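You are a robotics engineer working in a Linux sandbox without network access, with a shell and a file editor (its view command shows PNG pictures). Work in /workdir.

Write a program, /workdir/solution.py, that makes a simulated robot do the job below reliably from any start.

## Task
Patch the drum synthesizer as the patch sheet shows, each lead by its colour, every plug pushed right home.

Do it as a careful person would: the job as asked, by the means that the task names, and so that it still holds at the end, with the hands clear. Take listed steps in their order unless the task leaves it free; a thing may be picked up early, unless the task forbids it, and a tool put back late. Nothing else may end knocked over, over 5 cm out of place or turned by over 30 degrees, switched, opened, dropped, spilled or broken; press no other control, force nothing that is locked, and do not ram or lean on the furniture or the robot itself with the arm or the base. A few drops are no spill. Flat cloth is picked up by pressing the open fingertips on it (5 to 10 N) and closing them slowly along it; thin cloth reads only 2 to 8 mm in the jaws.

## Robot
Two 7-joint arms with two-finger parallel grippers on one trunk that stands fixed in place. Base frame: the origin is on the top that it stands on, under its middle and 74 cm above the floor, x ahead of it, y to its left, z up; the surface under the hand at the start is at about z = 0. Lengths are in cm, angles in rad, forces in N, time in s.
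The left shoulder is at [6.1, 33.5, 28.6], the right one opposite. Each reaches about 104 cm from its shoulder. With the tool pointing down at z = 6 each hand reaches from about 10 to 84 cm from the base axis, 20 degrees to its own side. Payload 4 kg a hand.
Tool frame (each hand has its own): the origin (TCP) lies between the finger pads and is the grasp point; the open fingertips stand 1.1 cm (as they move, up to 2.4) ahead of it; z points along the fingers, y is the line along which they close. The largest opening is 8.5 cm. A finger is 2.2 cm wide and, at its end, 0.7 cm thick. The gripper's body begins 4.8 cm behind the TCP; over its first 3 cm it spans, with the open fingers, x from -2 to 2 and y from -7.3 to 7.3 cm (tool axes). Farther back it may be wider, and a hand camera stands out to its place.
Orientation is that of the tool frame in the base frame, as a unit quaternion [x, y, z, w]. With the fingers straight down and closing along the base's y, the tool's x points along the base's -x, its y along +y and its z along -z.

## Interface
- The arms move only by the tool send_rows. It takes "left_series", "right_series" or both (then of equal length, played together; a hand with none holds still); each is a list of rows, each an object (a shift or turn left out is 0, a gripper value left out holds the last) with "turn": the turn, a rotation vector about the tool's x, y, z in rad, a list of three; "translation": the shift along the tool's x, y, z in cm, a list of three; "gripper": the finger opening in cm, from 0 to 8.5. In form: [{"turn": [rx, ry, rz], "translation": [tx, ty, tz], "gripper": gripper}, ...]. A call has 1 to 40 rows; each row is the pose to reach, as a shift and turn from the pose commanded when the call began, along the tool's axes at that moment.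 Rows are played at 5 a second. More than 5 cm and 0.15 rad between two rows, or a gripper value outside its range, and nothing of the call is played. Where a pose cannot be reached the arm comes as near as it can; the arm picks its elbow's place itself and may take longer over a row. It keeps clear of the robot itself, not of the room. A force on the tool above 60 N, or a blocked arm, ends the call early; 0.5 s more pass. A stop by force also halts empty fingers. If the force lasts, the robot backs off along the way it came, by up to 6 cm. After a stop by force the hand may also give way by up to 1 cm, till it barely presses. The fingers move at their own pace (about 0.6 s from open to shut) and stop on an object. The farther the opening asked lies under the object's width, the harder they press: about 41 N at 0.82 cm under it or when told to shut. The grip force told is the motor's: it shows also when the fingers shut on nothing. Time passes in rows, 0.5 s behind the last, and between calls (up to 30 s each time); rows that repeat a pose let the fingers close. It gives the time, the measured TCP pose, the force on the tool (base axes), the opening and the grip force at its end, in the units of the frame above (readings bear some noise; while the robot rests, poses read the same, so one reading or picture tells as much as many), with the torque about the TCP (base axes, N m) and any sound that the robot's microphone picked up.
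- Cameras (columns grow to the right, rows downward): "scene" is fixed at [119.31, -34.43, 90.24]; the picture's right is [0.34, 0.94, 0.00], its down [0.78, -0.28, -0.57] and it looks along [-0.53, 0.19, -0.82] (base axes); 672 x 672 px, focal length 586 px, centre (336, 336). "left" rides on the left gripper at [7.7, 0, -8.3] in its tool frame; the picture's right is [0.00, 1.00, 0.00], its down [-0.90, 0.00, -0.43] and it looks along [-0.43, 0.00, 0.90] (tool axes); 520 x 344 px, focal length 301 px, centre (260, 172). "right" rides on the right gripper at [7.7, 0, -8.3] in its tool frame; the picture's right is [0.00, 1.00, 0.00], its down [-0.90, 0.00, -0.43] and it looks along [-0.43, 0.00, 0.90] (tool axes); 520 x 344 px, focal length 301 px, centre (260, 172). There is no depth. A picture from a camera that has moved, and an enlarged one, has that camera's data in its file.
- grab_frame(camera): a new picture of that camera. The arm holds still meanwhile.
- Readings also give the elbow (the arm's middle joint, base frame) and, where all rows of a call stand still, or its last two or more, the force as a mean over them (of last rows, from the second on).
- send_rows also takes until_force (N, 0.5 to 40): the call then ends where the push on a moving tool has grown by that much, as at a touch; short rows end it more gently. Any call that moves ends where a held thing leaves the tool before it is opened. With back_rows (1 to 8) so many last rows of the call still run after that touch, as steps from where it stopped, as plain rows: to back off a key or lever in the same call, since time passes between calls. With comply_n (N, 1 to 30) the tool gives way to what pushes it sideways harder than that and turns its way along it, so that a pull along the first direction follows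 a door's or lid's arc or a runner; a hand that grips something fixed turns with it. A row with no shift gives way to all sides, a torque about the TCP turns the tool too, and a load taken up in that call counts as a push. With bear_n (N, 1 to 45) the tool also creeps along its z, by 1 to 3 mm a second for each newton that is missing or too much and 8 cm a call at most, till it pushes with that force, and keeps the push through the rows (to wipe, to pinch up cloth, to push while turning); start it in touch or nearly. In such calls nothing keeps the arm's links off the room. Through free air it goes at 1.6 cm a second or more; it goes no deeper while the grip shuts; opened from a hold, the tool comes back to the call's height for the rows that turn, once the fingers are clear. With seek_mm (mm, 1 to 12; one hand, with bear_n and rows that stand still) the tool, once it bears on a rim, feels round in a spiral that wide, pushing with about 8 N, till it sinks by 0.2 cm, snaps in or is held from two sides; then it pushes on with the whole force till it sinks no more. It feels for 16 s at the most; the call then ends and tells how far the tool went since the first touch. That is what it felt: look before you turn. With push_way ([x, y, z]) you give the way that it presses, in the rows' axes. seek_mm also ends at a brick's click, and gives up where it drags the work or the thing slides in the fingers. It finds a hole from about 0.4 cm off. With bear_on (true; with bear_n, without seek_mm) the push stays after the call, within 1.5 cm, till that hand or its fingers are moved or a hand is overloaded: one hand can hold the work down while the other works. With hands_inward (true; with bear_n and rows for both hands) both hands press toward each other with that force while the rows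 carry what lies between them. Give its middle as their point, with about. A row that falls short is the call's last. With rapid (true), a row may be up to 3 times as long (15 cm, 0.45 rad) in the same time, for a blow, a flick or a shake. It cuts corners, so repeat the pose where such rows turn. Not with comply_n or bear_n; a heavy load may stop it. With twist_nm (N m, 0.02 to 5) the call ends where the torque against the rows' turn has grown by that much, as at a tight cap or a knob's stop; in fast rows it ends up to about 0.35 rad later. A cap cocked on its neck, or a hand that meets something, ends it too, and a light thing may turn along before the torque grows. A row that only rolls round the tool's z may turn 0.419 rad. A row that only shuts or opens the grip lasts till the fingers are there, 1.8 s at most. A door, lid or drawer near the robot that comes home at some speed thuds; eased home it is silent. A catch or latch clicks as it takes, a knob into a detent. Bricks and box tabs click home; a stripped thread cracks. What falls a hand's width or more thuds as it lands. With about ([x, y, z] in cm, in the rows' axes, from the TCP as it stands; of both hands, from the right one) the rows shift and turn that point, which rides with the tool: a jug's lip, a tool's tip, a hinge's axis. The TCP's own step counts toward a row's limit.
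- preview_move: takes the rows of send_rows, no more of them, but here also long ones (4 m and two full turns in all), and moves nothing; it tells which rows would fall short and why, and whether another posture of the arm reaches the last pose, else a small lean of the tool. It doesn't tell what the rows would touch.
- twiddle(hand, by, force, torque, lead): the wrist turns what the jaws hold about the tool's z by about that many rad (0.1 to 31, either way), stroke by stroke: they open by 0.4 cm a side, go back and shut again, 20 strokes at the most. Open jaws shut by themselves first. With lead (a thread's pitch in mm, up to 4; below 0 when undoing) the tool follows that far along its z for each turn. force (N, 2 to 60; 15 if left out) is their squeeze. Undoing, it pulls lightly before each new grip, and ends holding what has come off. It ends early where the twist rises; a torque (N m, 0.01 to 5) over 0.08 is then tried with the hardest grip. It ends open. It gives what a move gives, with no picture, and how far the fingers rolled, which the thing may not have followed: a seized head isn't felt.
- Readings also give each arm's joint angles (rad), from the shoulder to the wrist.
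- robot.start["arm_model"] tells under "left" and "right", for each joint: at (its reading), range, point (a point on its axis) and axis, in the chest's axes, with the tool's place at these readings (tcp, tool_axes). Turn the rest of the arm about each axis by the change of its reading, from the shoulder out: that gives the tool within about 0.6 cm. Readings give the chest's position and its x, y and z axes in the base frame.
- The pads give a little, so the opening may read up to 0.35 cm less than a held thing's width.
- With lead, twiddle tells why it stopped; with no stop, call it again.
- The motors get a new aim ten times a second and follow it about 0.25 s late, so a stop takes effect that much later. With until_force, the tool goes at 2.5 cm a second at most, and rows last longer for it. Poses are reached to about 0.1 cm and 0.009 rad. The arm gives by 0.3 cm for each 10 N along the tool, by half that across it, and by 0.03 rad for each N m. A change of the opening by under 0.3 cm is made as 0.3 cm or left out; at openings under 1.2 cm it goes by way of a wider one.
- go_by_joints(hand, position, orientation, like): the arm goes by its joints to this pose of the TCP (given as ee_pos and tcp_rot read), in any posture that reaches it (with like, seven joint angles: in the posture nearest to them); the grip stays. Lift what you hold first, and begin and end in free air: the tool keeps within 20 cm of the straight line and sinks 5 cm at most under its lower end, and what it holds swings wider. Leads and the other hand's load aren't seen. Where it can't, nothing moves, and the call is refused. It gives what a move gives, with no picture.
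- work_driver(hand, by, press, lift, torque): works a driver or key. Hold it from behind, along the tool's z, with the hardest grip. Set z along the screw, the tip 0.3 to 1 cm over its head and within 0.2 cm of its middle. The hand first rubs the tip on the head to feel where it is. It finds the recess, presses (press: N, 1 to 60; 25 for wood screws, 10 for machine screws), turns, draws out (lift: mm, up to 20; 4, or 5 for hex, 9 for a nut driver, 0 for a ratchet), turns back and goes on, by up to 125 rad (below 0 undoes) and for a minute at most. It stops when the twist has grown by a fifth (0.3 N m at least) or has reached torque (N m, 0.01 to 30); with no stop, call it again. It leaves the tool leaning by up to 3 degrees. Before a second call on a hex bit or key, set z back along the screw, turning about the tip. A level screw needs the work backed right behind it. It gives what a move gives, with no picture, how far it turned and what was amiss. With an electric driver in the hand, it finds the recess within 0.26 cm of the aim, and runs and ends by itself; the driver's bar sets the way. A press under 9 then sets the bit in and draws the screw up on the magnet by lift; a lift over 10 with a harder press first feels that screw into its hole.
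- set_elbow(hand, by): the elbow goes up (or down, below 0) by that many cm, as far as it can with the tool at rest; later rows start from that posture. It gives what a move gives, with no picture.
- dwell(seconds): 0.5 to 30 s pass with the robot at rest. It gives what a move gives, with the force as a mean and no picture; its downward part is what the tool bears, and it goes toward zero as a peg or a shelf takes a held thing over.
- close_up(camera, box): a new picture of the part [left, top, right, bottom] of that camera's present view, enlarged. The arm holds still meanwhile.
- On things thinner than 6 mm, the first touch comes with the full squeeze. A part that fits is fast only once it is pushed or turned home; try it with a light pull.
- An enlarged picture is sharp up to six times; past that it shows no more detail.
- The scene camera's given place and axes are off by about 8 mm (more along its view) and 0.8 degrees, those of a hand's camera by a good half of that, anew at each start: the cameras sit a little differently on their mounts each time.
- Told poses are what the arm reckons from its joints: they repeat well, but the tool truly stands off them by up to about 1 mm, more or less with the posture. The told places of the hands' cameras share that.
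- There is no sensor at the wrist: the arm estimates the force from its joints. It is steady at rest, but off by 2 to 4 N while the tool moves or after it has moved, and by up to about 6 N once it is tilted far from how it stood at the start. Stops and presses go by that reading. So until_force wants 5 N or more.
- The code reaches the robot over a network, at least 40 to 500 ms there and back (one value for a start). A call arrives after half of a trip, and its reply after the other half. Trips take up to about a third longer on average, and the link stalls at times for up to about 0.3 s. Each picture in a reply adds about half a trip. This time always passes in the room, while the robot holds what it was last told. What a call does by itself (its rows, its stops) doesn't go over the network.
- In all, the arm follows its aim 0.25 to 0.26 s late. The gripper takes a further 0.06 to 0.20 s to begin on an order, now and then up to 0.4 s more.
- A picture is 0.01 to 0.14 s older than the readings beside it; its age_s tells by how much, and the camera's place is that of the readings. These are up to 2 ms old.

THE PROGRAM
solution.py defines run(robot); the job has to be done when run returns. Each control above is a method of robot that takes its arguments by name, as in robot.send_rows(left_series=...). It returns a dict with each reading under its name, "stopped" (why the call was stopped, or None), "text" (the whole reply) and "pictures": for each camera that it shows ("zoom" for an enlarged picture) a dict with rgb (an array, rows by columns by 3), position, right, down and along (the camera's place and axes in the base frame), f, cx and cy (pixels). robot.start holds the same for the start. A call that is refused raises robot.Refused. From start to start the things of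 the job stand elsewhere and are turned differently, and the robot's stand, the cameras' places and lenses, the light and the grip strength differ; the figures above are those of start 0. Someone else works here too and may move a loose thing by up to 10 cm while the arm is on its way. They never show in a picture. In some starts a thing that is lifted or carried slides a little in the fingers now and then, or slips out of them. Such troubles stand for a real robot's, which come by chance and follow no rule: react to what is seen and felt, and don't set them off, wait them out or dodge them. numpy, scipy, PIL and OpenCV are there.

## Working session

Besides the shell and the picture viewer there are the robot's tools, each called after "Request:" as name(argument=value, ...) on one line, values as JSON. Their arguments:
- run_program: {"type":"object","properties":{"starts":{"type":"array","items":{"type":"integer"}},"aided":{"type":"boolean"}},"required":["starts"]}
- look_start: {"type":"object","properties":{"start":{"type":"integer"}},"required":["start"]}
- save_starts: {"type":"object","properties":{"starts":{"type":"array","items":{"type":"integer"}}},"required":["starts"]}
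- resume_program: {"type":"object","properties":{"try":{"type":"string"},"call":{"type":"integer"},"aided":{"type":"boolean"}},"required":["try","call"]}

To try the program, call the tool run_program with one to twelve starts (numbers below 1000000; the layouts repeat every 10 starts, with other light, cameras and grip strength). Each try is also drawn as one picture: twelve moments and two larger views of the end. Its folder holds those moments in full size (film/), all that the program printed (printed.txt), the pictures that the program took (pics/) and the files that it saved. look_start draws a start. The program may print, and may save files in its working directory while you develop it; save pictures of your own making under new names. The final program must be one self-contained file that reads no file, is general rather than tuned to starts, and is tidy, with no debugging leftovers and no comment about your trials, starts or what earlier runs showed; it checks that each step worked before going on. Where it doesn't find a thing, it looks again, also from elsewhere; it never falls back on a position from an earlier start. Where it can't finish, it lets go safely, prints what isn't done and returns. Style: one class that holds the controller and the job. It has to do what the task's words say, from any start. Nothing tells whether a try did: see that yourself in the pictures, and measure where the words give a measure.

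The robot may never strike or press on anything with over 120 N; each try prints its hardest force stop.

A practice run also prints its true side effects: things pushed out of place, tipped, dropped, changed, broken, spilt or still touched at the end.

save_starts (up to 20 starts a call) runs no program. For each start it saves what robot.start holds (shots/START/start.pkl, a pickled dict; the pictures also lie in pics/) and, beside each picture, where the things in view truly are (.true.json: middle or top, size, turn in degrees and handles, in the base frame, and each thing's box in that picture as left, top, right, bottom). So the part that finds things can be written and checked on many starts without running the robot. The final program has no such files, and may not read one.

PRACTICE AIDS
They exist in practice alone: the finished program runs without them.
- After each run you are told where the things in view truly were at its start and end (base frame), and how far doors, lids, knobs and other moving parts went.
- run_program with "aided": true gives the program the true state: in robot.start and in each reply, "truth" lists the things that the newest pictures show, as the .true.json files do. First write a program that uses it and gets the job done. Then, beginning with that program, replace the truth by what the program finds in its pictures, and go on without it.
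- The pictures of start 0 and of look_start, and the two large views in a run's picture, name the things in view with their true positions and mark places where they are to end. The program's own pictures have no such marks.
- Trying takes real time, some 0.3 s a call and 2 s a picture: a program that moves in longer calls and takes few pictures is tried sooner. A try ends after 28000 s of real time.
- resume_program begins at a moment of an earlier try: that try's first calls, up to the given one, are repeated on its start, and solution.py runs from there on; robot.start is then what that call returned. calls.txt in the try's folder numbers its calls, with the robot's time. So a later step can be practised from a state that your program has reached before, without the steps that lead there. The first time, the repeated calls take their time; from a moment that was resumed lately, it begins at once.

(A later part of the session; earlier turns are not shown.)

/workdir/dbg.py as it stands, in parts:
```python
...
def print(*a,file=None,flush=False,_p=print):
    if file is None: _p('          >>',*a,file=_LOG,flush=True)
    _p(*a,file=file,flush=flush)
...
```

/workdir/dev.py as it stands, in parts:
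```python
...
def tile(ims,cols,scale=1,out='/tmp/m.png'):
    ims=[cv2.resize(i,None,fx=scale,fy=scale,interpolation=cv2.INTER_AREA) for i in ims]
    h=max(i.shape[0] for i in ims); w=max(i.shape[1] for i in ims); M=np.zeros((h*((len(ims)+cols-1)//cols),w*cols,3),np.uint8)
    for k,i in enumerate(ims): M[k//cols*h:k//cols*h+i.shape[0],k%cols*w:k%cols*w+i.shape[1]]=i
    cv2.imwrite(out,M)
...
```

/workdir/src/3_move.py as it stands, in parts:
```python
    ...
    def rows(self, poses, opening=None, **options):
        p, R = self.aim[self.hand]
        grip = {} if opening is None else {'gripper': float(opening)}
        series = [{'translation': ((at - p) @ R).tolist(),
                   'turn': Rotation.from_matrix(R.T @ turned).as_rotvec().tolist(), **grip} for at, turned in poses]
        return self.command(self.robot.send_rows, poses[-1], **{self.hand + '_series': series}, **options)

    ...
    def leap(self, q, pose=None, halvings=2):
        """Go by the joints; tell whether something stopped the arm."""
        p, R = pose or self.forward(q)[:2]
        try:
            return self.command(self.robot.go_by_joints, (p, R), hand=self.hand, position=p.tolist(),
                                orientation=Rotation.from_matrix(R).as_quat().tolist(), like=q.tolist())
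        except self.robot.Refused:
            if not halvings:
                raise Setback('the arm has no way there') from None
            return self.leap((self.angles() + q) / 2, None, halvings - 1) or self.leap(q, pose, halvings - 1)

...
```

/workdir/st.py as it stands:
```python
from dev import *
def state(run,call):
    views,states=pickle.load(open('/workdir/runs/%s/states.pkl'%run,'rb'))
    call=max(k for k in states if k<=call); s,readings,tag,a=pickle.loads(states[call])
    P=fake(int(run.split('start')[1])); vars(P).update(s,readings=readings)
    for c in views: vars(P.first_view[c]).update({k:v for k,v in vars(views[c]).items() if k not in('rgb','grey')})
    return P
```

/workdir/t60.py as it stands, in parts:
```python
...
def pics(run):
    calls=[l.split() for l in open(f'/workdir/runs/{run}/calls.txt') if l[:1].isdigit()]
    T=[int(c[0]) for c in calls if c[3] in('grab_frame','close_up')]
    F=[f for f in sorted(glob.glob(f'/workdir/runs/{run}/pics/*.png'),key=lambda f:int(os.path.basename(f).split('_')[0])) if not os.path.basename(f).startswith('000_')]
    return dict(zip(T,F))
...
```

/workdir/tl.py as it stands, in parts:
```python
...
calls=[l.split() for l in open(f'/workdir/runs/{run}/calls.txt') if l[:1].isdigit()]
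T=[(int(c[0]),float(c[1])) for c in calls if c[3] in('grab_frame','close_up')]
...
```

Request:
run_program(starts=[90,91,92,93,94,95,96,97,98,99])

```text
start 90: the program ran to its end; ended at 1049 s after 602 calls; force stops 0; side effects: none; picture: runs/042_start90/film.png
truly, at the start (base frame, cm): red jack lead middle [68.1, -39.9, 0.3]; red jack plug middle [80.9, -32.0, 0.7], turned 134.0 degrees; red jack plug middle [78.0, -28.9, 0.7], turned 134.0 degrees; blue jack lead middle [25.0, 13.7, 1.4]; blue jack plug middle [37.0, 22.7, 1.8], turned 135.0 degrees; blue jack plug middle [34.0, 25.7, 1.8], turned 135.0 degrees; yellow jack lead middle [39.1, -0.5, 1.4]; yellow jack plug middle [51.1, 8.5, 1.8], turned 135.0 degrees; yellow jack plug middle [48.2, 11.5, 1.8], turned 135.0 degrees; white jack lead middle [75.3, -40.8, 0.8]; white jack plug middle [89.7, -37.2, 0.7], turned 112.0 degrees; white jack plug middle [88.1, -33.3, 0.7], turned 112.0 degrees; orange jack lead middle [61.2, -58.5, 0.3]; orange jack plug middle [71.3, -47.4, 0.7], turned 146.0 degrees; orange jack plug middle [67.9, -45.1, 0.7], turned 146.0 degrees; green jack lead middle [32.1, 6.6, 1.4]
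truly, at the end (base frame, cm): red jack lead middle [55.0, -20.2, 10.7]; red jack plug middle [65.6, -26.1, 7.5], turned -1.0 degrees; red jack plug middle [56.7, -8.1, 7.5], turned 16.0 degrees; blue jack lead middle [71.1, -22.7, 10.7]; blue jack plug middle [64.7, -16.2, 7.5], turned -15.0 degrees; blue jack plug middle [62.9, -23.4, 7.5], turned -15.0 degrees; yellow jack lead middle [53.6, -18.0, 9.6]; yellow jack plug middle [59.4, -10.8, 7.5], turned -149.0 degrees; yellow jack plug middle [60.2, -20.7, 7.5], turned -47.0 degrees; white jack lead middle [55.7, -20.9, 9.9]; white jack plug middle [57.5, -18.0, 7.5], turned -164.0 degrees; white jack plug middle [62.0, -13.5, 7.5], turned 17.0 degrees; orange jack lead middle [62.7, -11.0, 10.4]; orange jack plug middle [54.0, -5.4, 7.5], turned -150.0 degrees; orange jack plug middle [54.8, -15.3, 7.5], turned -119.0 degrees; green jack lead middle [45.9, -11.3, 8.7]
All leads are patched.

start 91: the program ran to its end; ended at 2302 s after 1282 calls; force stops 0; side effects: none; picture: runs/042_start91/film.png
truly, at the start (base frame, cm): red jack lead middle [84.6, 5.4, 0.4]; red jack plug middle [86.9, 20.2, 0.7], turned 179.0 degrees; red jack plug middle [82.7, 20.2, 0.7], turned 179.0 degrees; blue jack lead middle [17.9, 23.2, 1.4]; blue jack plug middle [20.1, 38.0, 1.8], turned 180.0 degrees; blue jack plug middle [15.9, 38.0, 1.8], turned 180.0 degrees; yellow jack lead middle [37.9, 23.0, 1.4]; yellow jack plug middle [40.1, 37.9, 1.8], turned 180.0 degrees; yellow jack plug middle [35.9, 37.9, 1.8], turned 180.0 degrees; white jack lead middle [96.4, -5.0, 0.3]; white jack plug middle [100.9, 9.3, 0.7], turned 171.0 degrees; white jack plug middle [96.8, 10.0, 0.7], turned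 171.0 degrees; orange jack lead middle [89.7, 13.9, 0.3]; orange jack plug middle [98.7, 24.9, 0.7], turned 153.0 degrees; orange jack plug middle [96.0, 28.3, 0.7], turned 149.0 degrees; green jack lead middle [27.9, 23.1, 1.4]
truly, at the end (base frame, cm): red jack lead middle [65.7, 25.9, 10.1]; red jack plug middle [53.7, 18.0, 7.5], turned 174.0 degrees; red jack plug middle [73.2, 22.8, 7.5], turned -60.0 degrees; blue jack lead middle [17.9, 23.2, 1.4]; blue jack plug middle [20.1, 38.1, 1.8], turned 180.0 degrees; blue jack plug middle [16.0, 38.1, 1.8], turned 179.0 degrees; yellow jack lead middle [63.0, 11.7, 10.0]; yellow jack plug middle [56.9, 20.0, 7.5], turned -143.0 degrees; yellow jack plug middle [66.8, 18.7, 7.5], turned -106.0 degrees; white jack lead middle [57.3, 14.9, 11.8]; white jack plug middle [63.6, 16.6, 7.5], turned 77.0 degrees; white jack plug middle [60.1, 22.1, 7.5], turned 29.0 degrees; orange jack lead middle [55.6, 13.5, 12.3]; orange jack plug middle [50.5, 15.9, 7.5], turned -118.0 degrees; orange jack plug middle [60.4, 14.6, 7.5], turned -173.0 degrees; green jack lead middle [50.5, 6.0, 11.4]
truly, parts that move: drum synthesizer tempo knob turns from 0 (shut) to 270 (open) degrees: 100 at the start, 100 to 100 on the way, 100 at the end
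The white lead: no plug was found within reach.
The white lead: the arm met something.
The white lead: the plug slipped out of the fingers.
The green lead: no plug was found within reach.
The blue lead: no plug was found within reach.
The blue lead: no plug was found within reach.
The blue lead: no plug was found within reach.
The blue lead: no plug was found within reach.
The green lead: no plug was found within reach.
The green lead: no plug was found within reach.
The green lead: no plug was found within reach.
The white lead: the fingers did not close on the barrel.
The white lead: the plug slipped out of the fingers.
The blue lead: no plug was found within reach.
The blue lead: no plug was found within reach.
The blue lead: no plug was found within reach.
The blue lead: no plug was found within reach.
The blue lead: no plug was found within reach.
The blue lead: no plug was found within reach.
The blue lead: no plug was found within reach.
The blue lead: no plug was found within reach.
Not done: blue.

start 92: the program ran to its end; ended at 1073 s after 613 calls; force stops 0; side effects: none; picture: runs/042_start92/film.png
truly, at the start (base frame, cm): red jack lead middle [60.2, -52.7, 0.3]; red jack plug middle [72.2, -43.6, 0.7], turned 135.0 degrees; red jack plug middle [69.2, -40.7, 0.7], turned 135.0 degrees; blue jack lead middle [26.4, 9.5, 1.4]; blue jack plug middle [38.7, 18.1, 1.8], turned 133.0 degrees; blue jack plug middle [35.8, 21.2, 1.8], turned 133.0 degrees; yellow jack lead middle [40.1, -5.2, 1.4]; yellow jack plug middle [52.4, 3.5, 1.8], turned 133.0 degrees; yellow jack plug middle [49.5, 6.6, 1.8], turned 133.0 degrees; white jack lead middle [78.6, -49.4, 0.3]; white jack plug middle [83.0, -35.0, 0.7], turned 171.0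 degrees; white jack plug middle [78.8, -34.4, 0.7], turned 171.0 degrees; orange jack lead middle [60.9, -61.6, 0.3]; orange jack plug middle [73.9, -54.1, 0.7], turned 128.0 degrees; orange jack plug middle [71.3, -50.7, 0.7], turned 128.0 degrees; green jack lead middle [33.3, 2.2, 1.4]
truly, at the end (base frame, cm): red jack lead middle [68.0, -23.2, 9.9]; red jack plug middle [57.4, -13.4, 7.5], turned 150.0 degrees; red jack plug middle [65.7, -31.6, 7.5], turned -157.0 degrees; blue jack lead middle [57.0, -23.2, 10.2]; blue jack plug middle [65.2, -21.7, 7.5], turned -12.0 degrees; blue jack plug middle [63.1, -28.9, 7.5], turned -167.0 degrees; yellow jack lead middle [67.8, -18.0, 11.5]; yellow jack plug middle [60.0, -16.2, 7.5], turned -45.0 degrees; yellow jack plug middle [60.5, -26.1, 7.5], turned -44.0 degrees; white jack lead middle [67.6, -25.2, 10.6]; white jack plug middle [57.9, -23.3, 7.5], turned -179.0 degrees; white jack plug middle [62.6, -18.9, 7.5], turned -167.0 degrees; orange jack lead middle [48.4, -14.8, 10.2]; orange jack plug middle [54.8, -10.6, 7.5], turned 119.0 degrees; orange jack plug middle [55.3, -20.5, 7.5], turned -131.0 degrees; green jack lead middle [50.3, -12.3, 10.6]
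All leads are patched.

start 93: the program ran to its end; ended at 1199 s after 609 calls; force stops 0; side effects: none; picture: runs/042_start93/film.png
truly, at the start (base frame, cm): red jack lead middle [71.5, -46.5, 0.3]; red jack plug middle [84.8, -42.1, 0.7], turned 101.0 degrees; red jack plug middle [84.0, -37.9, 0.7], turned 101.0 degrees; blue jack lead middle [28.7, 4.0, 1.4]; blue jack plug middle [40.9, 12.9, 1.8], turned 134.0 degrees; blue jack plug middle [37.9, 15.9, 1.8], turned 134.0 degrees; yellow jack lead middle [42.7, -10.3, 1.4]; yellow jack plug middle [54.8, -1.4, 1.8], turned 134.0 degrees; yellow jack plug middle [51.9, 1.6, 1.8], turned 134.0 degrees; white jack lead middle [65.5, -73.0, 0.3]; white jack plug middle [78.1, -64.8, 0.7], turned 131.0 degrees; white jack plug middle [75.3, -61.6, 0.7], turned 131.0 degrees; orange jack lead middle [68.9, -62.7, 0.3]; orange jack plug middle [80.5, -52.8, 0.7], turned 145.0 degrees; orange jack plug middle [77.1, -50.4, 0.7], turned 145.0 degrees; green jack lead middle [35.7, -3.1, 1.4]
truly, at the end (base frame, cm): red jack lead middle [71.1, -25.4, 8.4]; red jack plug middle [60.1, -18.2, 7.5], turned 150.0 degrees; red jack plug middle [68.8, -36.3, 7.5], turned -155.0 degrees; blue jack lead middle [59.5, -27.9, 13.0]; blue jack plug middle [68.0, -26.4, 7.5], turned -10.0 degrees; blue jack plug middle [66.1, -33.6, 7.5], turned -167.0 degrees; yellow jack lead middle [57.5, -22.7, 13.3]; yellow jack plug middle [62.7, -20.9, 7.5], turned -166.0 degrees; yellow jack plug middle [63.5, -30.8, 7.5], turned 1.0 degrees; white jack lead middle [59.7, -32.0, 10.2]; white jack plug middle [65.4, -23.7, 7.5], turned -167.0 degrees; white jack plug middle [60.8, -28.1, 7.5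], turned 1.0 degrees; orange jack lead middle [66.2, -22.1, 9.2]; orange jack plug middle [57.4, -15.5, 7.5], turned 149.0 degrees; orange jack plug middle [58.2, -25.4, 7.5], turned -145.0 degrees; green jack lead middle [52.9, -15.6, 10.3]
All leads are patched.

start 94: the program ran to its end; ended at 1164 s after 622 calls; force stops 0; side effects: none; picture: runs/042_start94/film.png
truly, at the start (base frame, cm): red jack lead middle [70.8, -63.3, 0.3]; red jack plug middle [82.8, -54.2, 0.7], turned 135.0 degrees; red jack plug middle [79.8, -51.3, 0.7], turned 135.0 degrees; blue jack lead middle [37.3, -1.3, 1.4]; blue jack plug middle [49.4, 7.5, 1.8], turned 134.0 degrees; blue jack plug middle [46.5, 10.5, 1.8], turned 134.0 degrees; yellow jack lead middle [51.2, -15.7, 1.4]; yellow jack plug middle [63.4, -6.9, 1.8], turned 134.0 degrees; yellow jack plug middle [60.4, -3.9, 1.8], turned 134.0 degrees; white jack lead middle [87.8, -61.5, 0.3]; white jack plug middle [94.0, -47.6, 0.7], turned 164.0 degrees; white jack plug middle [89.8, -46.8, 0.7], turned 164.0 degrees; orange jack lead middle [84.5, -74.1, 0.4]; orange jack plug middle [91.8, -61.1, 0.7], turned 159.0 degrees; orange jack plug middle [87.9, -59.5, 0.7], turned 160.0 degrees; green jack lead middle [44.3, -8.5, 1.4]
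truly, at the end (base frame, cm): red jack lead middle [79.6, -32.0, 8.9]; red jack plug middle [68.6, -23.7, 7.5], turned 147.0 degrees; red jack plug middle [77.2, -41.8, 7.5], turned -139.0 degrees; blue jack lead middle [82.6, -35.2, 10.1]; blue jack plug middle [76.5, -31.9, 7.5], turned -45.0 degrees; blue jack plug middle [74.6, -39.0, 7.5], turned -45.0 degrees; yellow jack lead middle [65.1, -32.8, 12.1]; yellow jack plug middle [71.2, -26.4, 7.5], turned -150.0 degrees; yellow jack plug middle [71.9, -36.3, 7.5], turned -28.0 degrees; white jack lead middle [68.2, -37.5, 9.7]; white jack plug middle [73.9, -29.1, 7.5], turned -152.0 degrees; white jack plug middle [69.3, -33.6, 7.5], turned -12.0 degrees; orange jack lead middle [60.2, -30.2, 9.4]; orange jack plug middle [66.7, -30.9, 7.5], turned 175.0 degrees; orange jack plug middle [65.9, -21.0, 7.5], turned 16.0 degrees; green jack lead middle [60.1, -28.2, 10.9]
All leads are patched.

start 95: the program ran to its end; ended at 1297 s after 633 calls; force stops 0; side effects: none; picture: runs/042_start95/film.png
truly, at the start (base frame, cm): red jack lead middle [54.7, -50.9, 0.3]; red jack plug middle [66.8, -42.0, 0.7], turned 134.0 degrees; red jack plug middle [63.9, -39.0, 0.7], turned 134.0 degrees; blue jack lead middle [25.0, 13.7, 1.4]; blue jack plug middle [37.0, 22.7, 1.8], turned 135.0 degrees; blue jack plug middle [34.0, 25.7, 1.8], turned 135.0 degrees; yellow jack lead middle [39.1, -0.5, 1.4]; yellow jack plug middle [51.1, 8.5, 1.8], turned 135.0 degrees; yellow jack plug middle [48.2, 11.5, 1.8], turned 135.0 degrees; white jack lead middle [68.7, -60.7, 0.4]; white jack plug middle [79.6, -50.4, 0.7], turned 141.0 degrees; white jack plug middle [76.3, -47.7, 0.7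], turned 141.0 degrees; orange jack lead middle [76.9, -46.0, 0.3]; orange jack plug middle [87.2, -35.1, 0.7], turned 145.0 degrees; orange jack plug middle [83.8, -32.7, 0.7], turned 145.0 degrees; green jack lead middle [32.1, 6.6, 1.4]
truly, at the end (base frame, cm): red jack lead middle [64.0, -20.5, 11.9]; red jack plug middle [56.7, -8.1, 7.5], turned 164.0 degrees; red jack plug middle [65.5, -26.1, 7.5], turned 31.0 degrees; blue jack lead middle [69.3, -14.3, 9.0]; blue jack plug middle [64.7, -16.2, 7.5], turned 0.0 degrees; blue jack plug middle [62.9, -23.4, 7.5], turned 60.0 degrees; yellow jack lead middle [54.1, -20.0, 9.7]; yellow jack plug middle [59.3, -10.8, 7.5], turned -149.0 degrees; yellow jack plug middle [60.2, -20.7, 7.5], turned -145.0 degrees; white jack lead middle [67.5, -17.1, 9.2]; white jack plug middle [62.0, -13.5, 7.5], turned 165.0 degrees; white jack plug middle [57.5, -18.0, 7.5], turned -165.0 degrees; orange jack lead middle [55.1, -15.9, 12.2]; orange jack plug middle [54.0, -5.4, 7.5], turned 169.0 degrees; orange jack plug middle [54.8, -15.3, 7.5], turned -42.0 degrees; green jack lead middle [46.1, -11.4, 9.1]
The red lead: the plug has to be taken anew.
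All leads are patched.

start 96: the program ran to its end; ended at 1130 s after 576 calls; force stops 0; side effects: none; picture: runs/042_start96/film.png
truly, at the start (base frame, cm): red jack lead middle [63.5, -42.3, 0.3]; red jack plug middle [75.5, -33.4, 0.7], turned 134.0 degrees; red jack plug middle [72.6, -30.4, 0.7], turned 134.0 degrees; blue jack lead middle [25.0, 13.7, 1.4]; blue jack plug middle [37.0, 22.7, 1.8], turned 135.0 degrees; blue jack plug middle [34.0, 25.7, 1.8], turned 135.0 degrees; yellow jack lead middle [39.1, -0.5, 1.4]; yellow jack plug middle [51.1, 8.5, 1.8], turned 135.0 degrees; yellow jack plug middle [48.2, 11.5, 1.8], turned 135.0 degrees; white jack lead middle [71.4, -57.6, 0.4]; white jack plug middle [82.7, -47.7, 0.8], turned 139.0 degrees; white jack plug middle [79.1, -44.7, 0.7], turned 142.0 degrees; orange jack lead middle [81.2, -49.3, 0.3]; orange jack plug middle [87.6, -35.7, 0.7], turned 163.0 degrees; orange jack plug middle [83.6, -34.4, 0.7], turned 163.0 degrees; green jack lead middle [32.1, 6.6, 1.4]
truly, at the end (base frame, cm): red jack lead middle [68.1, -16.0, 8.6]; red jack plug middle [56.7, -8.1, 7.5], turned 161.0 degrees; red jack plug middle [65.6, -26.0, 7.5], turned -155.0 degrees; blue jack lead middle [56.6, -17.4, 14.6]; blue jack plug middle [64.7, -16.2, 7.5], turned -14.0 degrees; blue jack plug middle [62.9, -23.4, 7.5], turned -150.0 degrees; yellow jack lead middle [52.9, -15.6, 11.7]; yellow jack plug middle [59.3, -10.8, 7.5], turned -152.0 degrees; yellow jack plug middle [60.2, -20.7, 7.5], turned 48.0 degrees; white jack lead middle [67.5, -19.1, 10.2]; white jack plug middle [62.0, -13.5, 7.5], turned 151.0 degrees; white jack plug middle [57.5, -18.0, 7.5],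 turned -133.0 degrees; orange jack lead middle [62.0, -14.3, 10.8]; orange jack plug middle [54.0, -5.4, 7.5], turned -152.0 degrees; orange jack plug middle [54.8, -15.3, 7.5], turned -138.0 degrees; green jack lead middle [47.7, -12.7, 10.3]
All leads are patched.

start 97: the program ran to its end; ended at 1197 s after 626 calls; force stops 0; side effects: none; picture: runs/042_start97/film.png
truly, at the start (base frame, cm): red jack lead middle [60.2, -52.6, 0.3]; red jack plug middle [72.2, -43.6, 0.7], turned 135.0 degrees; red jack plug middle [69.2, -40.7, 0.7], turned 135.0 degrees; blue jack lead middle [25.9, 7.8, 1.4]; blue jack plug middle [38.0, 16.7, 1.8], turned 135.0 degrees; blue jack plug middle [35.0, 19.7, 1.8], turned 135.0 degrees; yellow jack lead middle [40.0, -6.5, 1.4]; yellow jack plug middle [52.1, 2.5, 1.8], turned 135.0 degrees; yellow jack plug middle [49.1, 5.5, 1.8], turned 135.0 degrees; white jack lead middle [79.6, -53.6, 0.3]; white jack plug middle [89.4, -42.3, 0.7], turned 149.0 degrees; white jack plug middle [85.9, -39.9, 0.7], turned 145.0 degrees; orange jack lead middle [75.3, -63.2, 0.4]; orange jack plug middle [81.0, -49.2, 0.7], turned 159.0 degrees; orange jack plug middle [77.2, -48.5, 0.7], turned 164.0 degrees; green jack lead middle [33.0, 0.7, 1.4]
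truly, at the end (base frame, cm): red jack lead middle [56.7, -26.5, 9.8]; red jack plug middle [57.7, -14.2, 7.5], turned 149.0 degrees; red jack plug middle [66.6, -32.1, 7.5], turned 173.0 degrees; blue jack lead middle [58.6, -27.1, 12.3]; blue jack plug middle [65.7, -22.3, 7.5], turned -17.0 degrees; blue jack plug middle [63.9, -29.4, 7.5], turned 89.0 degrees; yellow jack lead middle [54.7, -25.6, 8.9]; yellow jack plug middle [60.4, -16.9, 7.5], turned -163.0 degrees; yellow jack plug middle [61.2, -26.8, 7.5], turned -143.0 degrees; white jack lead middle [63.8, -28.8, 9.5]; white jack plug middle [58.5, -24.1, 7.5], turned 93.0 degrees; white jack plug middle [63.0, -19.6, 7.5], turned -170.0 degrees; orange jack lead middle [63.1, -16.1, 7.9]; orange jack plug middle [55.0, -11.5, 7.5], turned -168.0 degrees; orange jack plug middle [55.8, -21.4, 7.5], turned -149.0 degrees; green jack lead middle [48.2, -18.4, 10.1]
All leads are patched.

start 98: the program ran to its end; ended at 1228 s after 573 calls; force stops 0; side effects: none; picture: runs/042_start98/film.png
truly, at the start (base frame, cm): red jack lead middle [60.2, -45.6, 0.3]; red jack plug middle [72.2, -36.6, 0.7], turned 135.0 degrees; red jack plug middle [69.2, -33.6, 0.7], turned 135.0 degrees; blue jack lead middle [25.0, 13.7, 1.4]; blue jack plug middle [37.0, 22.7, 1.8], turned 135.0 degrees; blue jack plug middle [34.0, 25.7, 1.8], turned 135.0 degrees; yellow jack lead middle [39.1, -0.5, 1.4]; yellow jack plug middle [51.1, 8.5, 1.8], turned 135.0 degrees; yellow jack plug middle [48.2, 11.5, 1.8], turned 135.0 degrees; white jack lead middle [79.6, -49.3, 0.3]; white jack plug middle [89.3, -37.9, 0.7], turned 147.0 degrees; white jack plug middle [85.8, -35.6, 0.7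], turned 147.0 degrees; orange jack lead middle [58.5, -58.7, 0.3]; orange jack plug middle [70.1, -49.2, 0.7], turned 137.0 degrees; orange jack plug middle [67.0, -46.3, 0.7], turned 137.0 degrees; green jack lead middle [32.1, 6.6, 1.4]
truly, at the end (base frame, cm): red jack lead middle [67.6, -16.5, 9.4]; red jack plug middle [56.7, -8.1, 7.5], turned 121.0 degrees; red jack plug middle [65.7, -26.1, 7.5], turned -155.0 degrees; blue jack lead middle [56.1, -19.3, 12.2]; blue jack plug middle [64.8, -16.2, 7.5], turned -164.0 degrees; blue jack plug middle [63.0, -23.4, 7.5], turned -122.0 degrees; yellow jack lead middle [65.1, -10.8, 8.8]; yellow jack plug middle [59.4, -10.8, 7.5], turned 11.0 degrees; yellow jack plug middle [60.3, -20.7, 7.5], turned -11.0 degrees; white jack lead middle [66.5, -21.3, 13.6]; white jack plug middle [57.6, -18.0, 7.5], turned 165.0 degrees; white jack plug middle [62.1, -13.5, 7.5], turned -153.0 degrees; orange jack lead middle [62.5, -9.0, 8.1]; orange jack plug middle [54.1, -5.4, 7.5], turned -151.0 degrees; orange jack plug middle [54.9, -15.3, 7.5], turned -131.0 degrees; green jack lead middle [49.5, -13.6, 10.2]
All leads are patched.

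start 99: the program ran to its end; ended at 1238 s after 663 calls; force stops 0; side effects: none; picture: runs/042_start99/film.png
truly, at the start (base frame, cm): red jack lead middle [89.1, 15.0, 0.3]; red jack plug middle [89.0, 29.8, 0.7], turned -172.0 degrees; red jack plug middle [84.8, 29.5, 0.7], turned -171.0 degrees; blue jack lead middle [17.7, 23.5, 1.4]; blue jack plug middle [19.8, 38.3, 1.8], turned -180.0 degrees; blue jack plug middle [15.6, 38.3, 1.8], turned -180.0 degrees; yellow jack lead middle [37.8, 23.5, 1.4]; yellow jack plug middle [39.8, 38.4, 1.8], turned -180.0 degrees; yellow jack plug middle [35.6, 38.4, 1.8], turned -180.0 degrees; white jack lead middle [100.3, 18.7, 0.3]; white jack plug middle [101.2, 33.7, 0.7], turned -175.0 degrees; white jack plug middle [97.0, 33.4, 0.7], turned -175.0 degrees; orange jack lead middle [87.3, 3.2, 0.4]; orange jack plug middle [88.9, 18.1, 0.7], turned -178.0 degrees; orange jack plug middle [84.6, 18.0, 0.7], turned -178.0 degrees; green jack lead middle [27.8, 23.5, 1.4]
truly, at the end (base frame, cm): red jack lead middle [63.4, 21.3, 10.8]; red jack plug middle [55.6, 30.5, 7.5], turned 139.0 degrees; red jack plug middle [74.6, 24.2, 7.5], turned -114.0 degrees; blue jack lead middle [63.2, 21.2, 13.6]; blue jack plug middle [67.0, 30.5, 7.5], turned -180.0 degrees; blue jack plug middle [70.8, 24.1, 7.5], turned -165.0 degrees; yellow jack lead middle [58.5, 20.7, 10.9]; yellow jack plug middle [59.4, 30.5, 7.5], turned -179.0 degrees; yellow jack plug middle [67.0, 24.1, 7.5], turned -137.0 degrees; white jack lead middle [67.8, 25.2, 10.9]; white jack plug middle [63.2, 24.1, 7.5], turned 135.0 degrees; white jack plug middle [63.2, 30.5, 7.5], turned -179.0 degrees; orange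 jack lead middle [61.5, 31.3, 9.2]; orange jack plug middle [51.8, 30.5, 7.5], turned 140.0 degrees; orange jack plug middle [59.4, 24.1, 7.5], turned -135.0 degrees; green jack lead middle [48.7, 20.4, 11.2]
truly, parts that move: drum synthesizer decay knob turns from 0 (shut) to 270 (open) degrees: 70 at the start, 70 to 70 on the way, 70 at the end; drum synthesizer tempo knob turns from 0 (shut) to 270 (open) degrees: 100 at the start, 100 to 100 on the way, 100 at the end
All leads are patched.
```

```bash
cd /workdir; cmp solution.py old/solution_042.py && echo same; python3 tl.py 042_start91 0 1700 scene 99 0.1; python3 - <<'E'
from t60 import *
F=pics('042_start91'); T={int(l.split()[0]):float(l.split()[1]) for l in open('runs/042_start91/calls.txt') if l[:1].isdigit()}
print([(k,int(T[k])) for k in F if 'scene' in F[k]])
E
```

```text
same
486 486 103 (134, 6633, 3)
[(5, 9), (15, 24), (16, 24), (63, 131), (75, 158), (87, 186), (88, 186), (104, 214), (116, 239), (126, 261), (127, 262), (149, 293), (163, 321), (172, 343), (173, 343), (190, 371), (203, 398), (212, 420), (213, 420), (232, 450), (246, 476), (256, 500), (257, 500), (274, 527), (290, 556), (300, 580), (301, 580), (353, 710), (371, 748), (381, 772), (382, 772), (393, 790), (394, 790), (429, 858), (430, 858), (434, 863), (435, 864), (473, 940), (487, 971), (489, 972), (490, 972), (492, 973), (493, 973), (510, 1024), (522, 1050), (532, 1074), (533, 1075), (550, 1109), (568, 1150), (583, 1181), (585, 1181), (587, 1182), (588, 1182), (598, 1195), (599, 1196), (617, 1223), (618, 1223), (629, 1237), (630, 1237), (648, 1266), (649, 1266), (651, 1270), (652, 1270), (671, 1302), (673, 1302), (675, 1303), (676, 1303), (677, 1304), (678, 1304), (696, 1331), (697, 1331), (699, 1335), (700, 1335), (719, 1366),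 (721, 1367), (723, 1368), (724, 1368), (725, 1368), (726, 1368), (745, 1400), (747, 1400), (749, 1401), (750, 1401), (751, 1401), (752, 1401), (770, 1432), (771, 1432), (773, 1436), (774, 1436), (793, 1467), (795, 1468), (797, 1469), (798, 1469), (814, 1503), (815, 1503), (836, 1551), (838, 1551), (840, 1552), (841, 1552), (859, 1605), (873, 1633), (883, 1658), (884, 1658), (917, 1736), (934, 1779), (944, 1806), (945, 1807), (962, 1829), (974, 1855), (986, 1885), (987, 1885), (1004, 1909), (1016, 1932), (1026, 1955), (1027, 1956), (1029, 1959), (1030, 1959), (1048, 1987), (1049, 1987), (1051, 1991), (1052, 1991), (1071, 2022), (1073, 2023), (1075, 2024), (1076, 2024), (1077, 2024), (1078, 2024), (1096, 2051), (1097, 2051), (1099, 2055), (1100, 2056), (1119, 2088), (1121, 2088), (1123, 2089), (1124, 2089), (1125, 2090), (1126, 2090), (1144, 2116), (1145, 2117), (1147, 2121), (1148, 2121), (1167, 2153), (1169, 2153), (1171, 2154), (1172, 2154), (1173, 2155), (1174, 2155), (1192, 2182), (1193, 2182), (1195, 2186), (1196, 2186), (1215, 2216), (1217, 2216), (1219, 2217), (1220, 2217), (1221, 2217), (1223, 2218), (1254, 2271), (1255, 2272), (1257, 2274), (1259, 2275), (1280, 2299), (1281, 2299)]
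```

View /workdir/runs/042_start91/film.png

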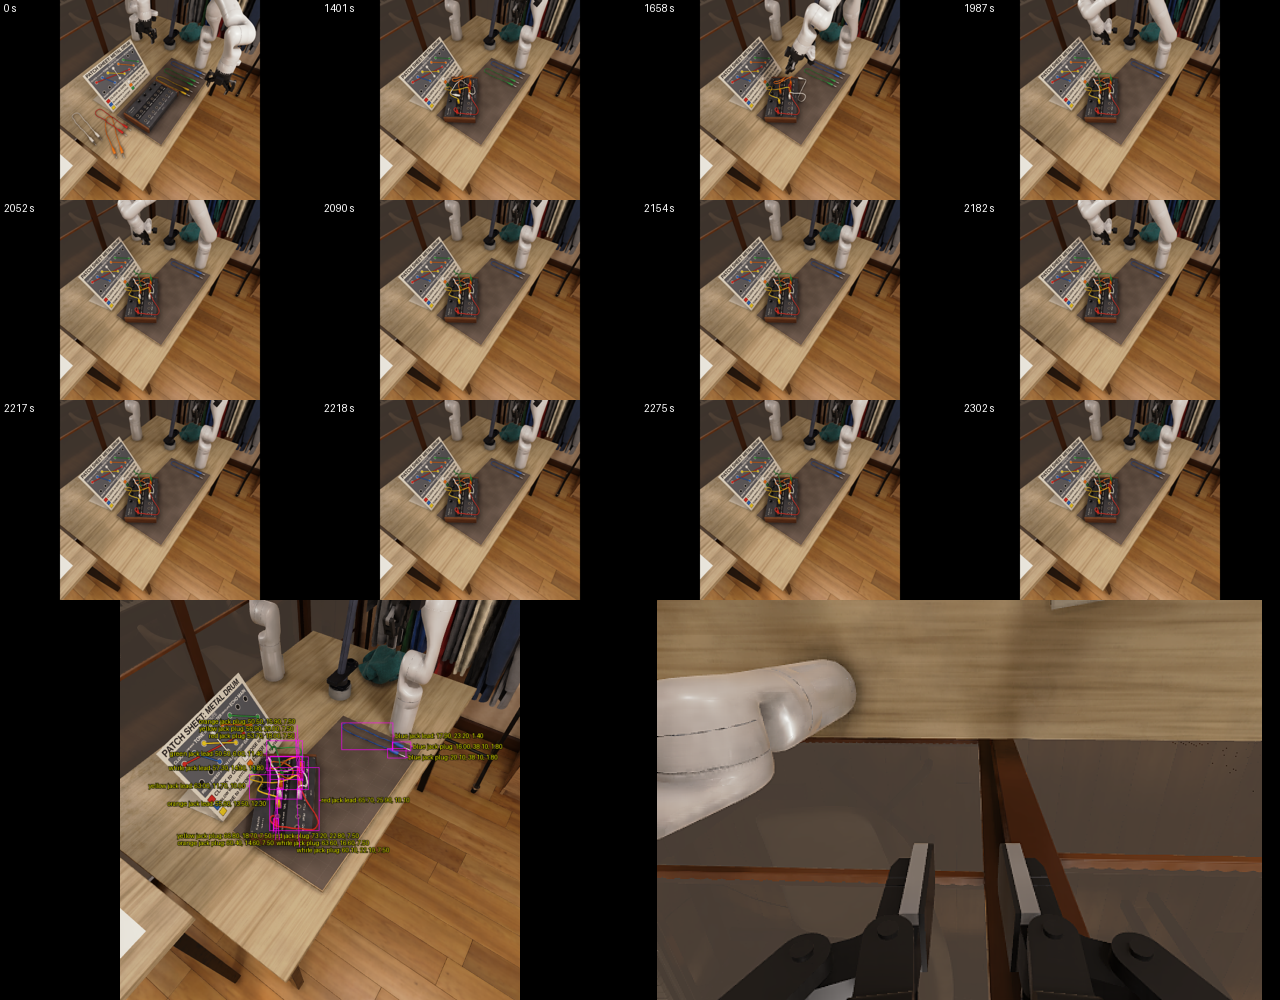

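```bash
cd /workdir && python3 - <<'E'
from t60 import *
F=pics('042_start91'); ims=[]
for k in (301,353,371,382,394,430,435,473,487,493):
    im=cv2.imread(F[k])[130:560,110:560].copy(); cv2.putText(im,str(k),(3,18),0,0.7,(0,255,255),2); ims.append(im)
tile(ims,5,0.85)
E
sed -n '436,492p' runs/042_start91/calls.txt | sed 's/ s / /;s/go_by_joints/J/;s/send_rows/R/;s/grab_frame/G/;s/close_up/Z/' | tr '\n' ';'
```

```text
436 864.5 Z;437 864.9 Z;438 876.7 J;439 877.0 Z;440 879.7 J;441 882.0 J;442 882.2 Z;443 884.2 J;444 886.8 J;445 887.0 Z;446 889.4 J;447 891.4 J;448 891.5 Z;449 894.8 J;450 894.9 Z;451 898.2 J;452 901.2 J;453 901.3 Z;454 905.8 J;455 909.5 J;456 909.6 Z;457 911.7 R;458 911.8 Z;459 917.6 J;460 917.7 Z;461 919.6 R;462 919.8 Z;463 922.7 J;464 927.7 R;465 929.0 R;466 929.2 G;467 931.3 R;468 933.3 R;469 934.5 R;470 934.7 Z;471 939.9 R;472 940.0 Z;473 940.2 G;474 942.7 J;475 944.7 J;476 946.7 J;477 948.7 J;478 949.6 R;479 951.8 J;480 953.5 J;481 960.0 R;482 961.1 R;483 962.3 R;484 963.1 R;485 966.2 R;486 971.4 J;487 971.6 G;488 971.8 Z;489 972.0 G;490 972.3 G;491 972.7 Z;492 973.0 G;
```

View /tmp/m.png

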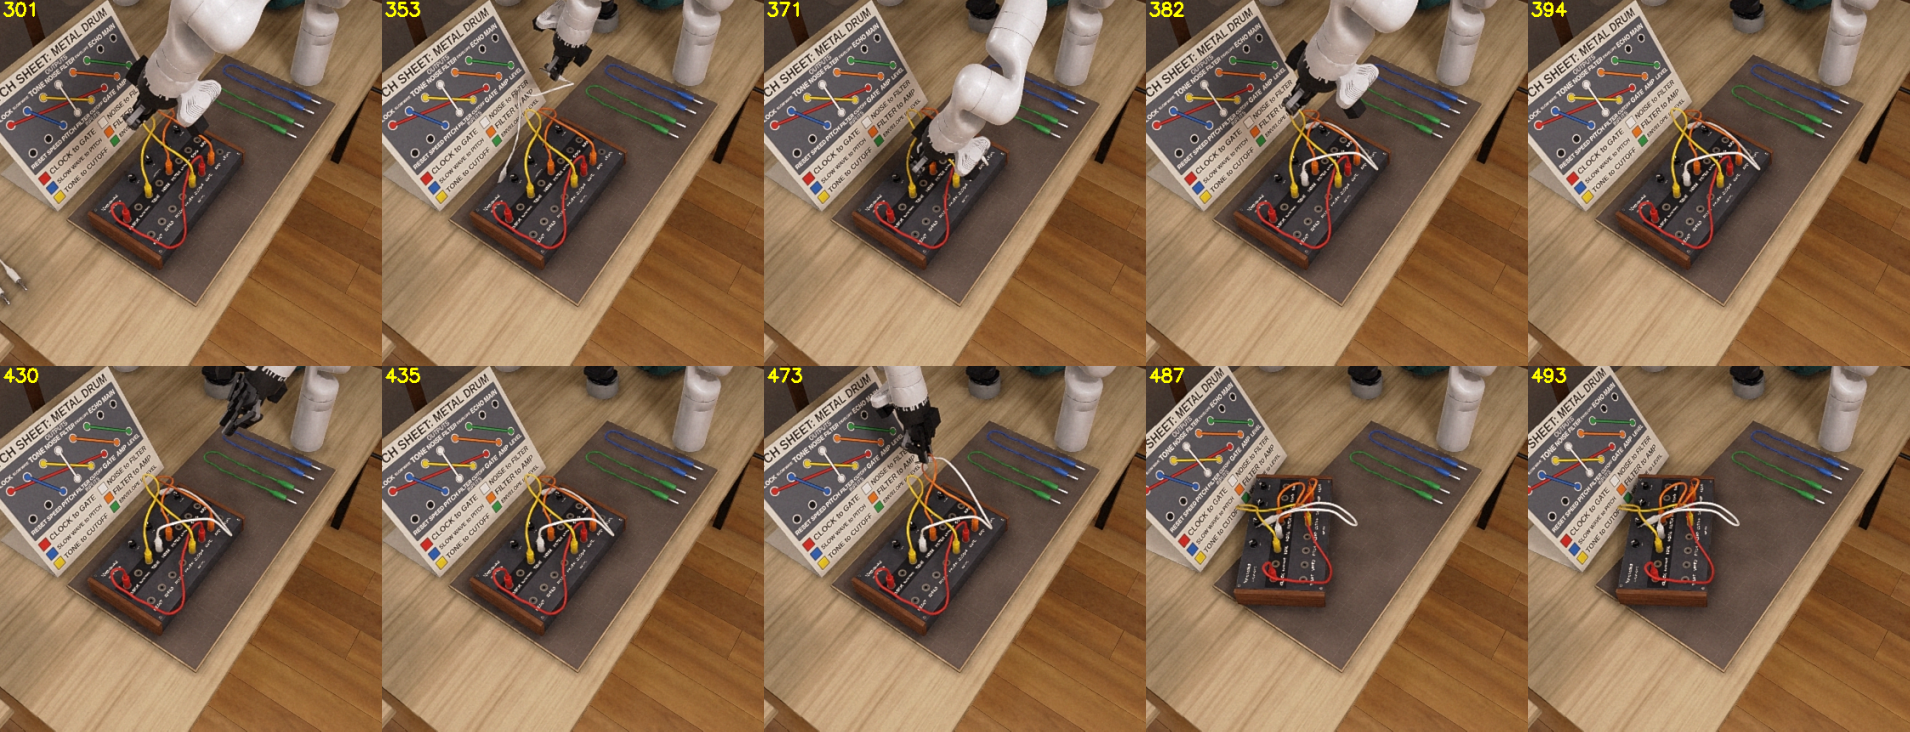

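```bash
cd /workdir && sed -n '/def spot_plugs/,/def fit_plug/p;/def may_hold_plug/,$p;/def portray/,/def find_rings/p;/def find_mat/,/def find_sheet/p' src/4_see.py; grep -n "from_synth\|on_synth\|self.synth\[1\]\|facing" src/3_move.py src/5_job.py | cut -c1-150
```

```text
    def portray(self, view):
        """Keep a picture of the synthesizer, with less weight on what repeats from jack to jack."""
        right, back, _ = self.synth[1].T
        flat, pitch = flatten(view, self.in_relief(view).grey, self.synth[0], right, -back, (36, 23), 6), 23
        flat = flat - 0.3 * (np.roll(flat, pitch, 1) + np.roll(flat, -pitch, 1))
        self.portrait = flat - flat.mean()

    def track(self, exactly=False):
        """Follow the synthesizer and its mat by the likeness to its portrait; tell whether they have been moved."""
        middle, yaw = self.synth[0], self.yaw(self.synth)
        for span, scale, size, steps in ((None, 3, (66, 53), np.arange(-30, 31, 2.5)),
                                         (45, 6, (39, 26), np.arange(-2, 2.1, 0.25))):
            view = self.in_relief(self.picture('scene', middle, span))
            template = cv2.resize(self.portrait, None, fx=scale / 6, fy=scale / 6, interpolation=cv2.INTER_AREA)
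            planes = [(middle, heading(yaw + step), heading(yaw + step - np.pi / 2)) for step in steps * DEG]
            template = template / np.sum(template ** 2)
            likeness, middle, right, _ = self.match(view, template, scale, planes, size, cv2.TM_CCORR)
            yaw = bearing(right)
            moved = length(middle - self.synth[0]) + 13 * length(right - self.synth[1][:, 0])
            if likeness < 0.2 or (moved < 0.25 and not exactly):
                return False
        self.synth = middle, axes(UP, right)
        if moved > 1:
            self.find_mat(self.picture('scene'))
        return moved > 0.4

    def find_rings(self, view):
    def find_mat(self, view):
        """Fit the outline of the dark mat that the synthesizer stands on."""
        t = np.linspace(-0.47, 0.47, 16)[:, None]
        normals = np.repeat([[1., 0, 0], [-1, 0, 0], [0, 1, 0], [0, -1, 0]], len(t), 0)
        edge = (normals / 2 + np.tile(t, (4, 1)) * normals[:, [1, 0, 2]]) * [*MAT_SIZE, 0]
        grey, top = blur(view.grey, 0.7), self.synth[0][2] - HEIGHT

        def score(x):
            R, middle = turn(UP, x[:, 2]), np.column_stack([x[:, :2], np.full(len(x), top)])
            shade = lambda out: sample(grey, project(view, middle[:, None] + (edge + out * normals) @ R.mT))
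            return sum(np.clip(shade(d) - shade(-d), -0.3, 0.4).mean(1) for d in (0.3, 1., 2.5))

        x, _ = maximise(score, [*self.on_synth([15, 0, 0])[:2], self.yaw(self.synth)], [5, 5, 0.06], self.rng)
        self.mat = np.array([*x[:2], top]), turn(UP, x[2])

    def find_sheet(self, view):
    def spot_plugs(self, view, colour):
        """The loose plugs of a colour that one picture shows, taken to lie level, the clearest first."""
        height, width = view.grey.shape
        scale = view.f / length(at_height(view, [width / 2, height / 2], 1.) - view.at)
        tint = self.tint(view, colour)
        core = blur(tint, 0.35 * scale)
        blob = core - blur(tint, 1.2 * scale)
        reach = 2 * int(0.6 * scale) + 1
        rows, cols = np.nonzero((blob >= cv2.dilate(blob, np.ones((reach, reach)))) & (blob > 0.2))
        pixels = np.column_stack([cols, rows])[np.argsort(-core[rows, cols])] + 0.5
        middles = at_height(view, pixels, LYING)
        for level in (self.mat[0][2], self.synth[0][2]):
            raised = at_height(view, pixels, level + LYING)
            middles = np.where(self.support(raised)[:, None] >= level, raised, middles)
        found = []
        yaw, back, aside = grid(np.arange(0, 360, 12) * DEG, np.linspace(0.4, 2.9, 6), (-0.2, 0, 0.2))
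        for middle in middles[self.may_hold_plug(view, middles, colour)][:25]:
            shoulders = middle + back[:, None] * heading(yaw) + aside[:, None] * heading(yaw + np.pi / 2)
            k = self.plug_score(view, colour, shoulders, heading(yaw), (0.3,)).argmax()
            level = lambda x: (np.column_stack([x[:, :2], np.full(len(x), middle[2])]), heading(x[:, 2]))
            x, score = maximise(lambda x: self.plug_score(view, colour, *level(x)),
                                [*shoulders[k, :2], yaw[k]], [0.2, 0.2, 0.1], self.rng, 4, 100)
            found.append(make_plug(colour, level(x[None])[0][0], heading(x[2]), score))
        cores = [sample(core, project(view, behind(plug, np.array([[[0.8], [2.6]]])))).mean() for plug in found]
        for plug, value in zip(found, cores):
            plug.score -= 0.3 * (max(cores) - value)
        plugs = []
        for plug in sorted(found, key=lambda plug: -plug.score):
            if plug.score > 0.4 and all(length(behind(plug, 1.6) - behind(other, 1.6)) > 1.2 for other in plugs):
                plugs.append(plug)
        return plugs

    def fit_plug(self, views, plug):
    def may_hold_plug(self, view, points, colour):
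        """False far from the work, and where the sheet, an arm or a seated plug of this colour shows."""
        at = self.from_synth(points)
        good = (abs(at[:, 0]) < 65) & (at[:, 1] > -30) & (at[:, 1] < 55)
        way = points[:, None] + np.linspace(0, 1, 150)[:, None] * (view.at - points)[:, None]
        good &= self.sheet_distance(way).min(1) > 0.3
        if view.camera == 'scene':
            good &= rod_distance(way, self.links(HANDS[0]) + self.links(HANDS[1])).min(1) > -1
        for jack in self.seated.intersection(self.patch.get(colour, ())):
            good &= length(way - self.on_synth(JACKS[jack]) - 1.8 * UP).min(1) > 1.8
        return good

    def sheet_distance(self, points):
        at = (points - self.sheet[0]) @ self.sheet[1]
        sin, cos = np.sin(SHEET_LEAN), np.cos(SHEET_LEAN)
        block = box_distance(at, [-SHEET_SIZE[0] / 2, 0, -5], [SHEET_SIZE[0] / 2, 17, SHEET_SIZE[1] * cos])
        return np.maximum(block, at[..., 2] * sin - at[..., 1] * cos)

src/3_move.py:161:        at = self.from_synth(points)
src/3_move.py:174:        points = self.from_synth(p[..., None, :] + HOOKS @ R.swapaxes(-1, -2))
src/3_move.py:199:        spikes = self.on_synth(np.vstack([CORNERS, JACKS[list(self.seated)] + (BARREL + RELIEF) * UP]))
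src/3_move.py:211:        back = max(self.from_synth(arm.shoulder)[1] for arm in self.arms.values()) + 15
src/3_move.py:212:        return np.min([self.room(points), points[..., 2] - 5, back - self.from_synth(points)[..., 1],
src/5_job.py:22:    def facing(self, yaw, tilt):
src/5_job.py:66:            plan = self.viewpoint(self.synth[0], self.facing(yaw * DEG, tilt * DEG), distance)
src/5_job.py:113:        return box_distance(self.from_synth(points), *SYNTH_PARTS[0])
src/5_job.py:131:            target = self.on_synth([x, y, -3])
src/5_job.py:132:            plan = self.viewpoint(target, self.facing(0, 15 * DEG), 36.)
src/5_job.py:230:        x, _, z = self.from_synth(middle)
src/5_job.py:233:        out = np.sign(x) * self.synth[1][:, 0]
src/5_job.py:412:        R, corner = self.facing(0 * x, tilt), self.on_synth(np.column_stack([x, 0 * x + FRONT, 0 * x]))
src/5_job.py:415:        plugs = [(at, at + UP, 0) for at in self.on_synth(JACKS[list(self.seated)])]
src/5_job.py:419:        plan = self.choose(cost, R, first + self.synth[1] @ [0, -4, 12], first, end)
src/5_job.py:431:        self.move(first + self.synth[1] @ [0, -2, 13])
src/5_job.py:438:        home = self.on_synth(JACKS[jack]) - R @ held.shoulder
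src/5_job.py:442:        cables = [(at + 4 * UP, at + 14 * UP, 0) for at in self.on_synth(JACKS[list(others)])]
src/5_job.py:481:            home, self.snapped = self.on_synth(JACKS[jack]) - R @ self.held.shoulder, False
src/5_job.py:524:        self.slide(self.on_synth(JACKS[jack]) + 2 * THIN * UP - self.aim[self.hand][1] @ self.held.shoulder,
src/5_job.py:542:        self.anchor = None if mate is None else self.on_synth(JACKS[mate]) + 5 * UP
src/5_job.py:552:        jack = min(self.free_jacks(colour), key=lambda jack: length(self.on_synth(JACKS[jack]) - self.pose()[0]))
src/5_job.py:650:                sides.append([self.picture(self.hand, self.on_synth([x, 0, 1]), 12) for x in (-9.5, 0, 9.5)])
```

```bash
cd /workdir && python3 - <<'E'
from t60 import *
F=pics('042_start91'); ims=[]
for k in (456,458,460,462,466,470,472):
    im=cv2.imread(F[k]); im=cv2.resize(im,(468,310)); cv2.putText(im,str(k),(3,18),0,0.7,(0,255,255),2); ims.append(im)
im=cv2.imread(F[473])[180:380,200:400]; ims.append(cv2.resize(im,(310,310),interpolation=cv2.INTER_CUBIC))
tile(ims,4,1)
E
```

```text
(no output)
```

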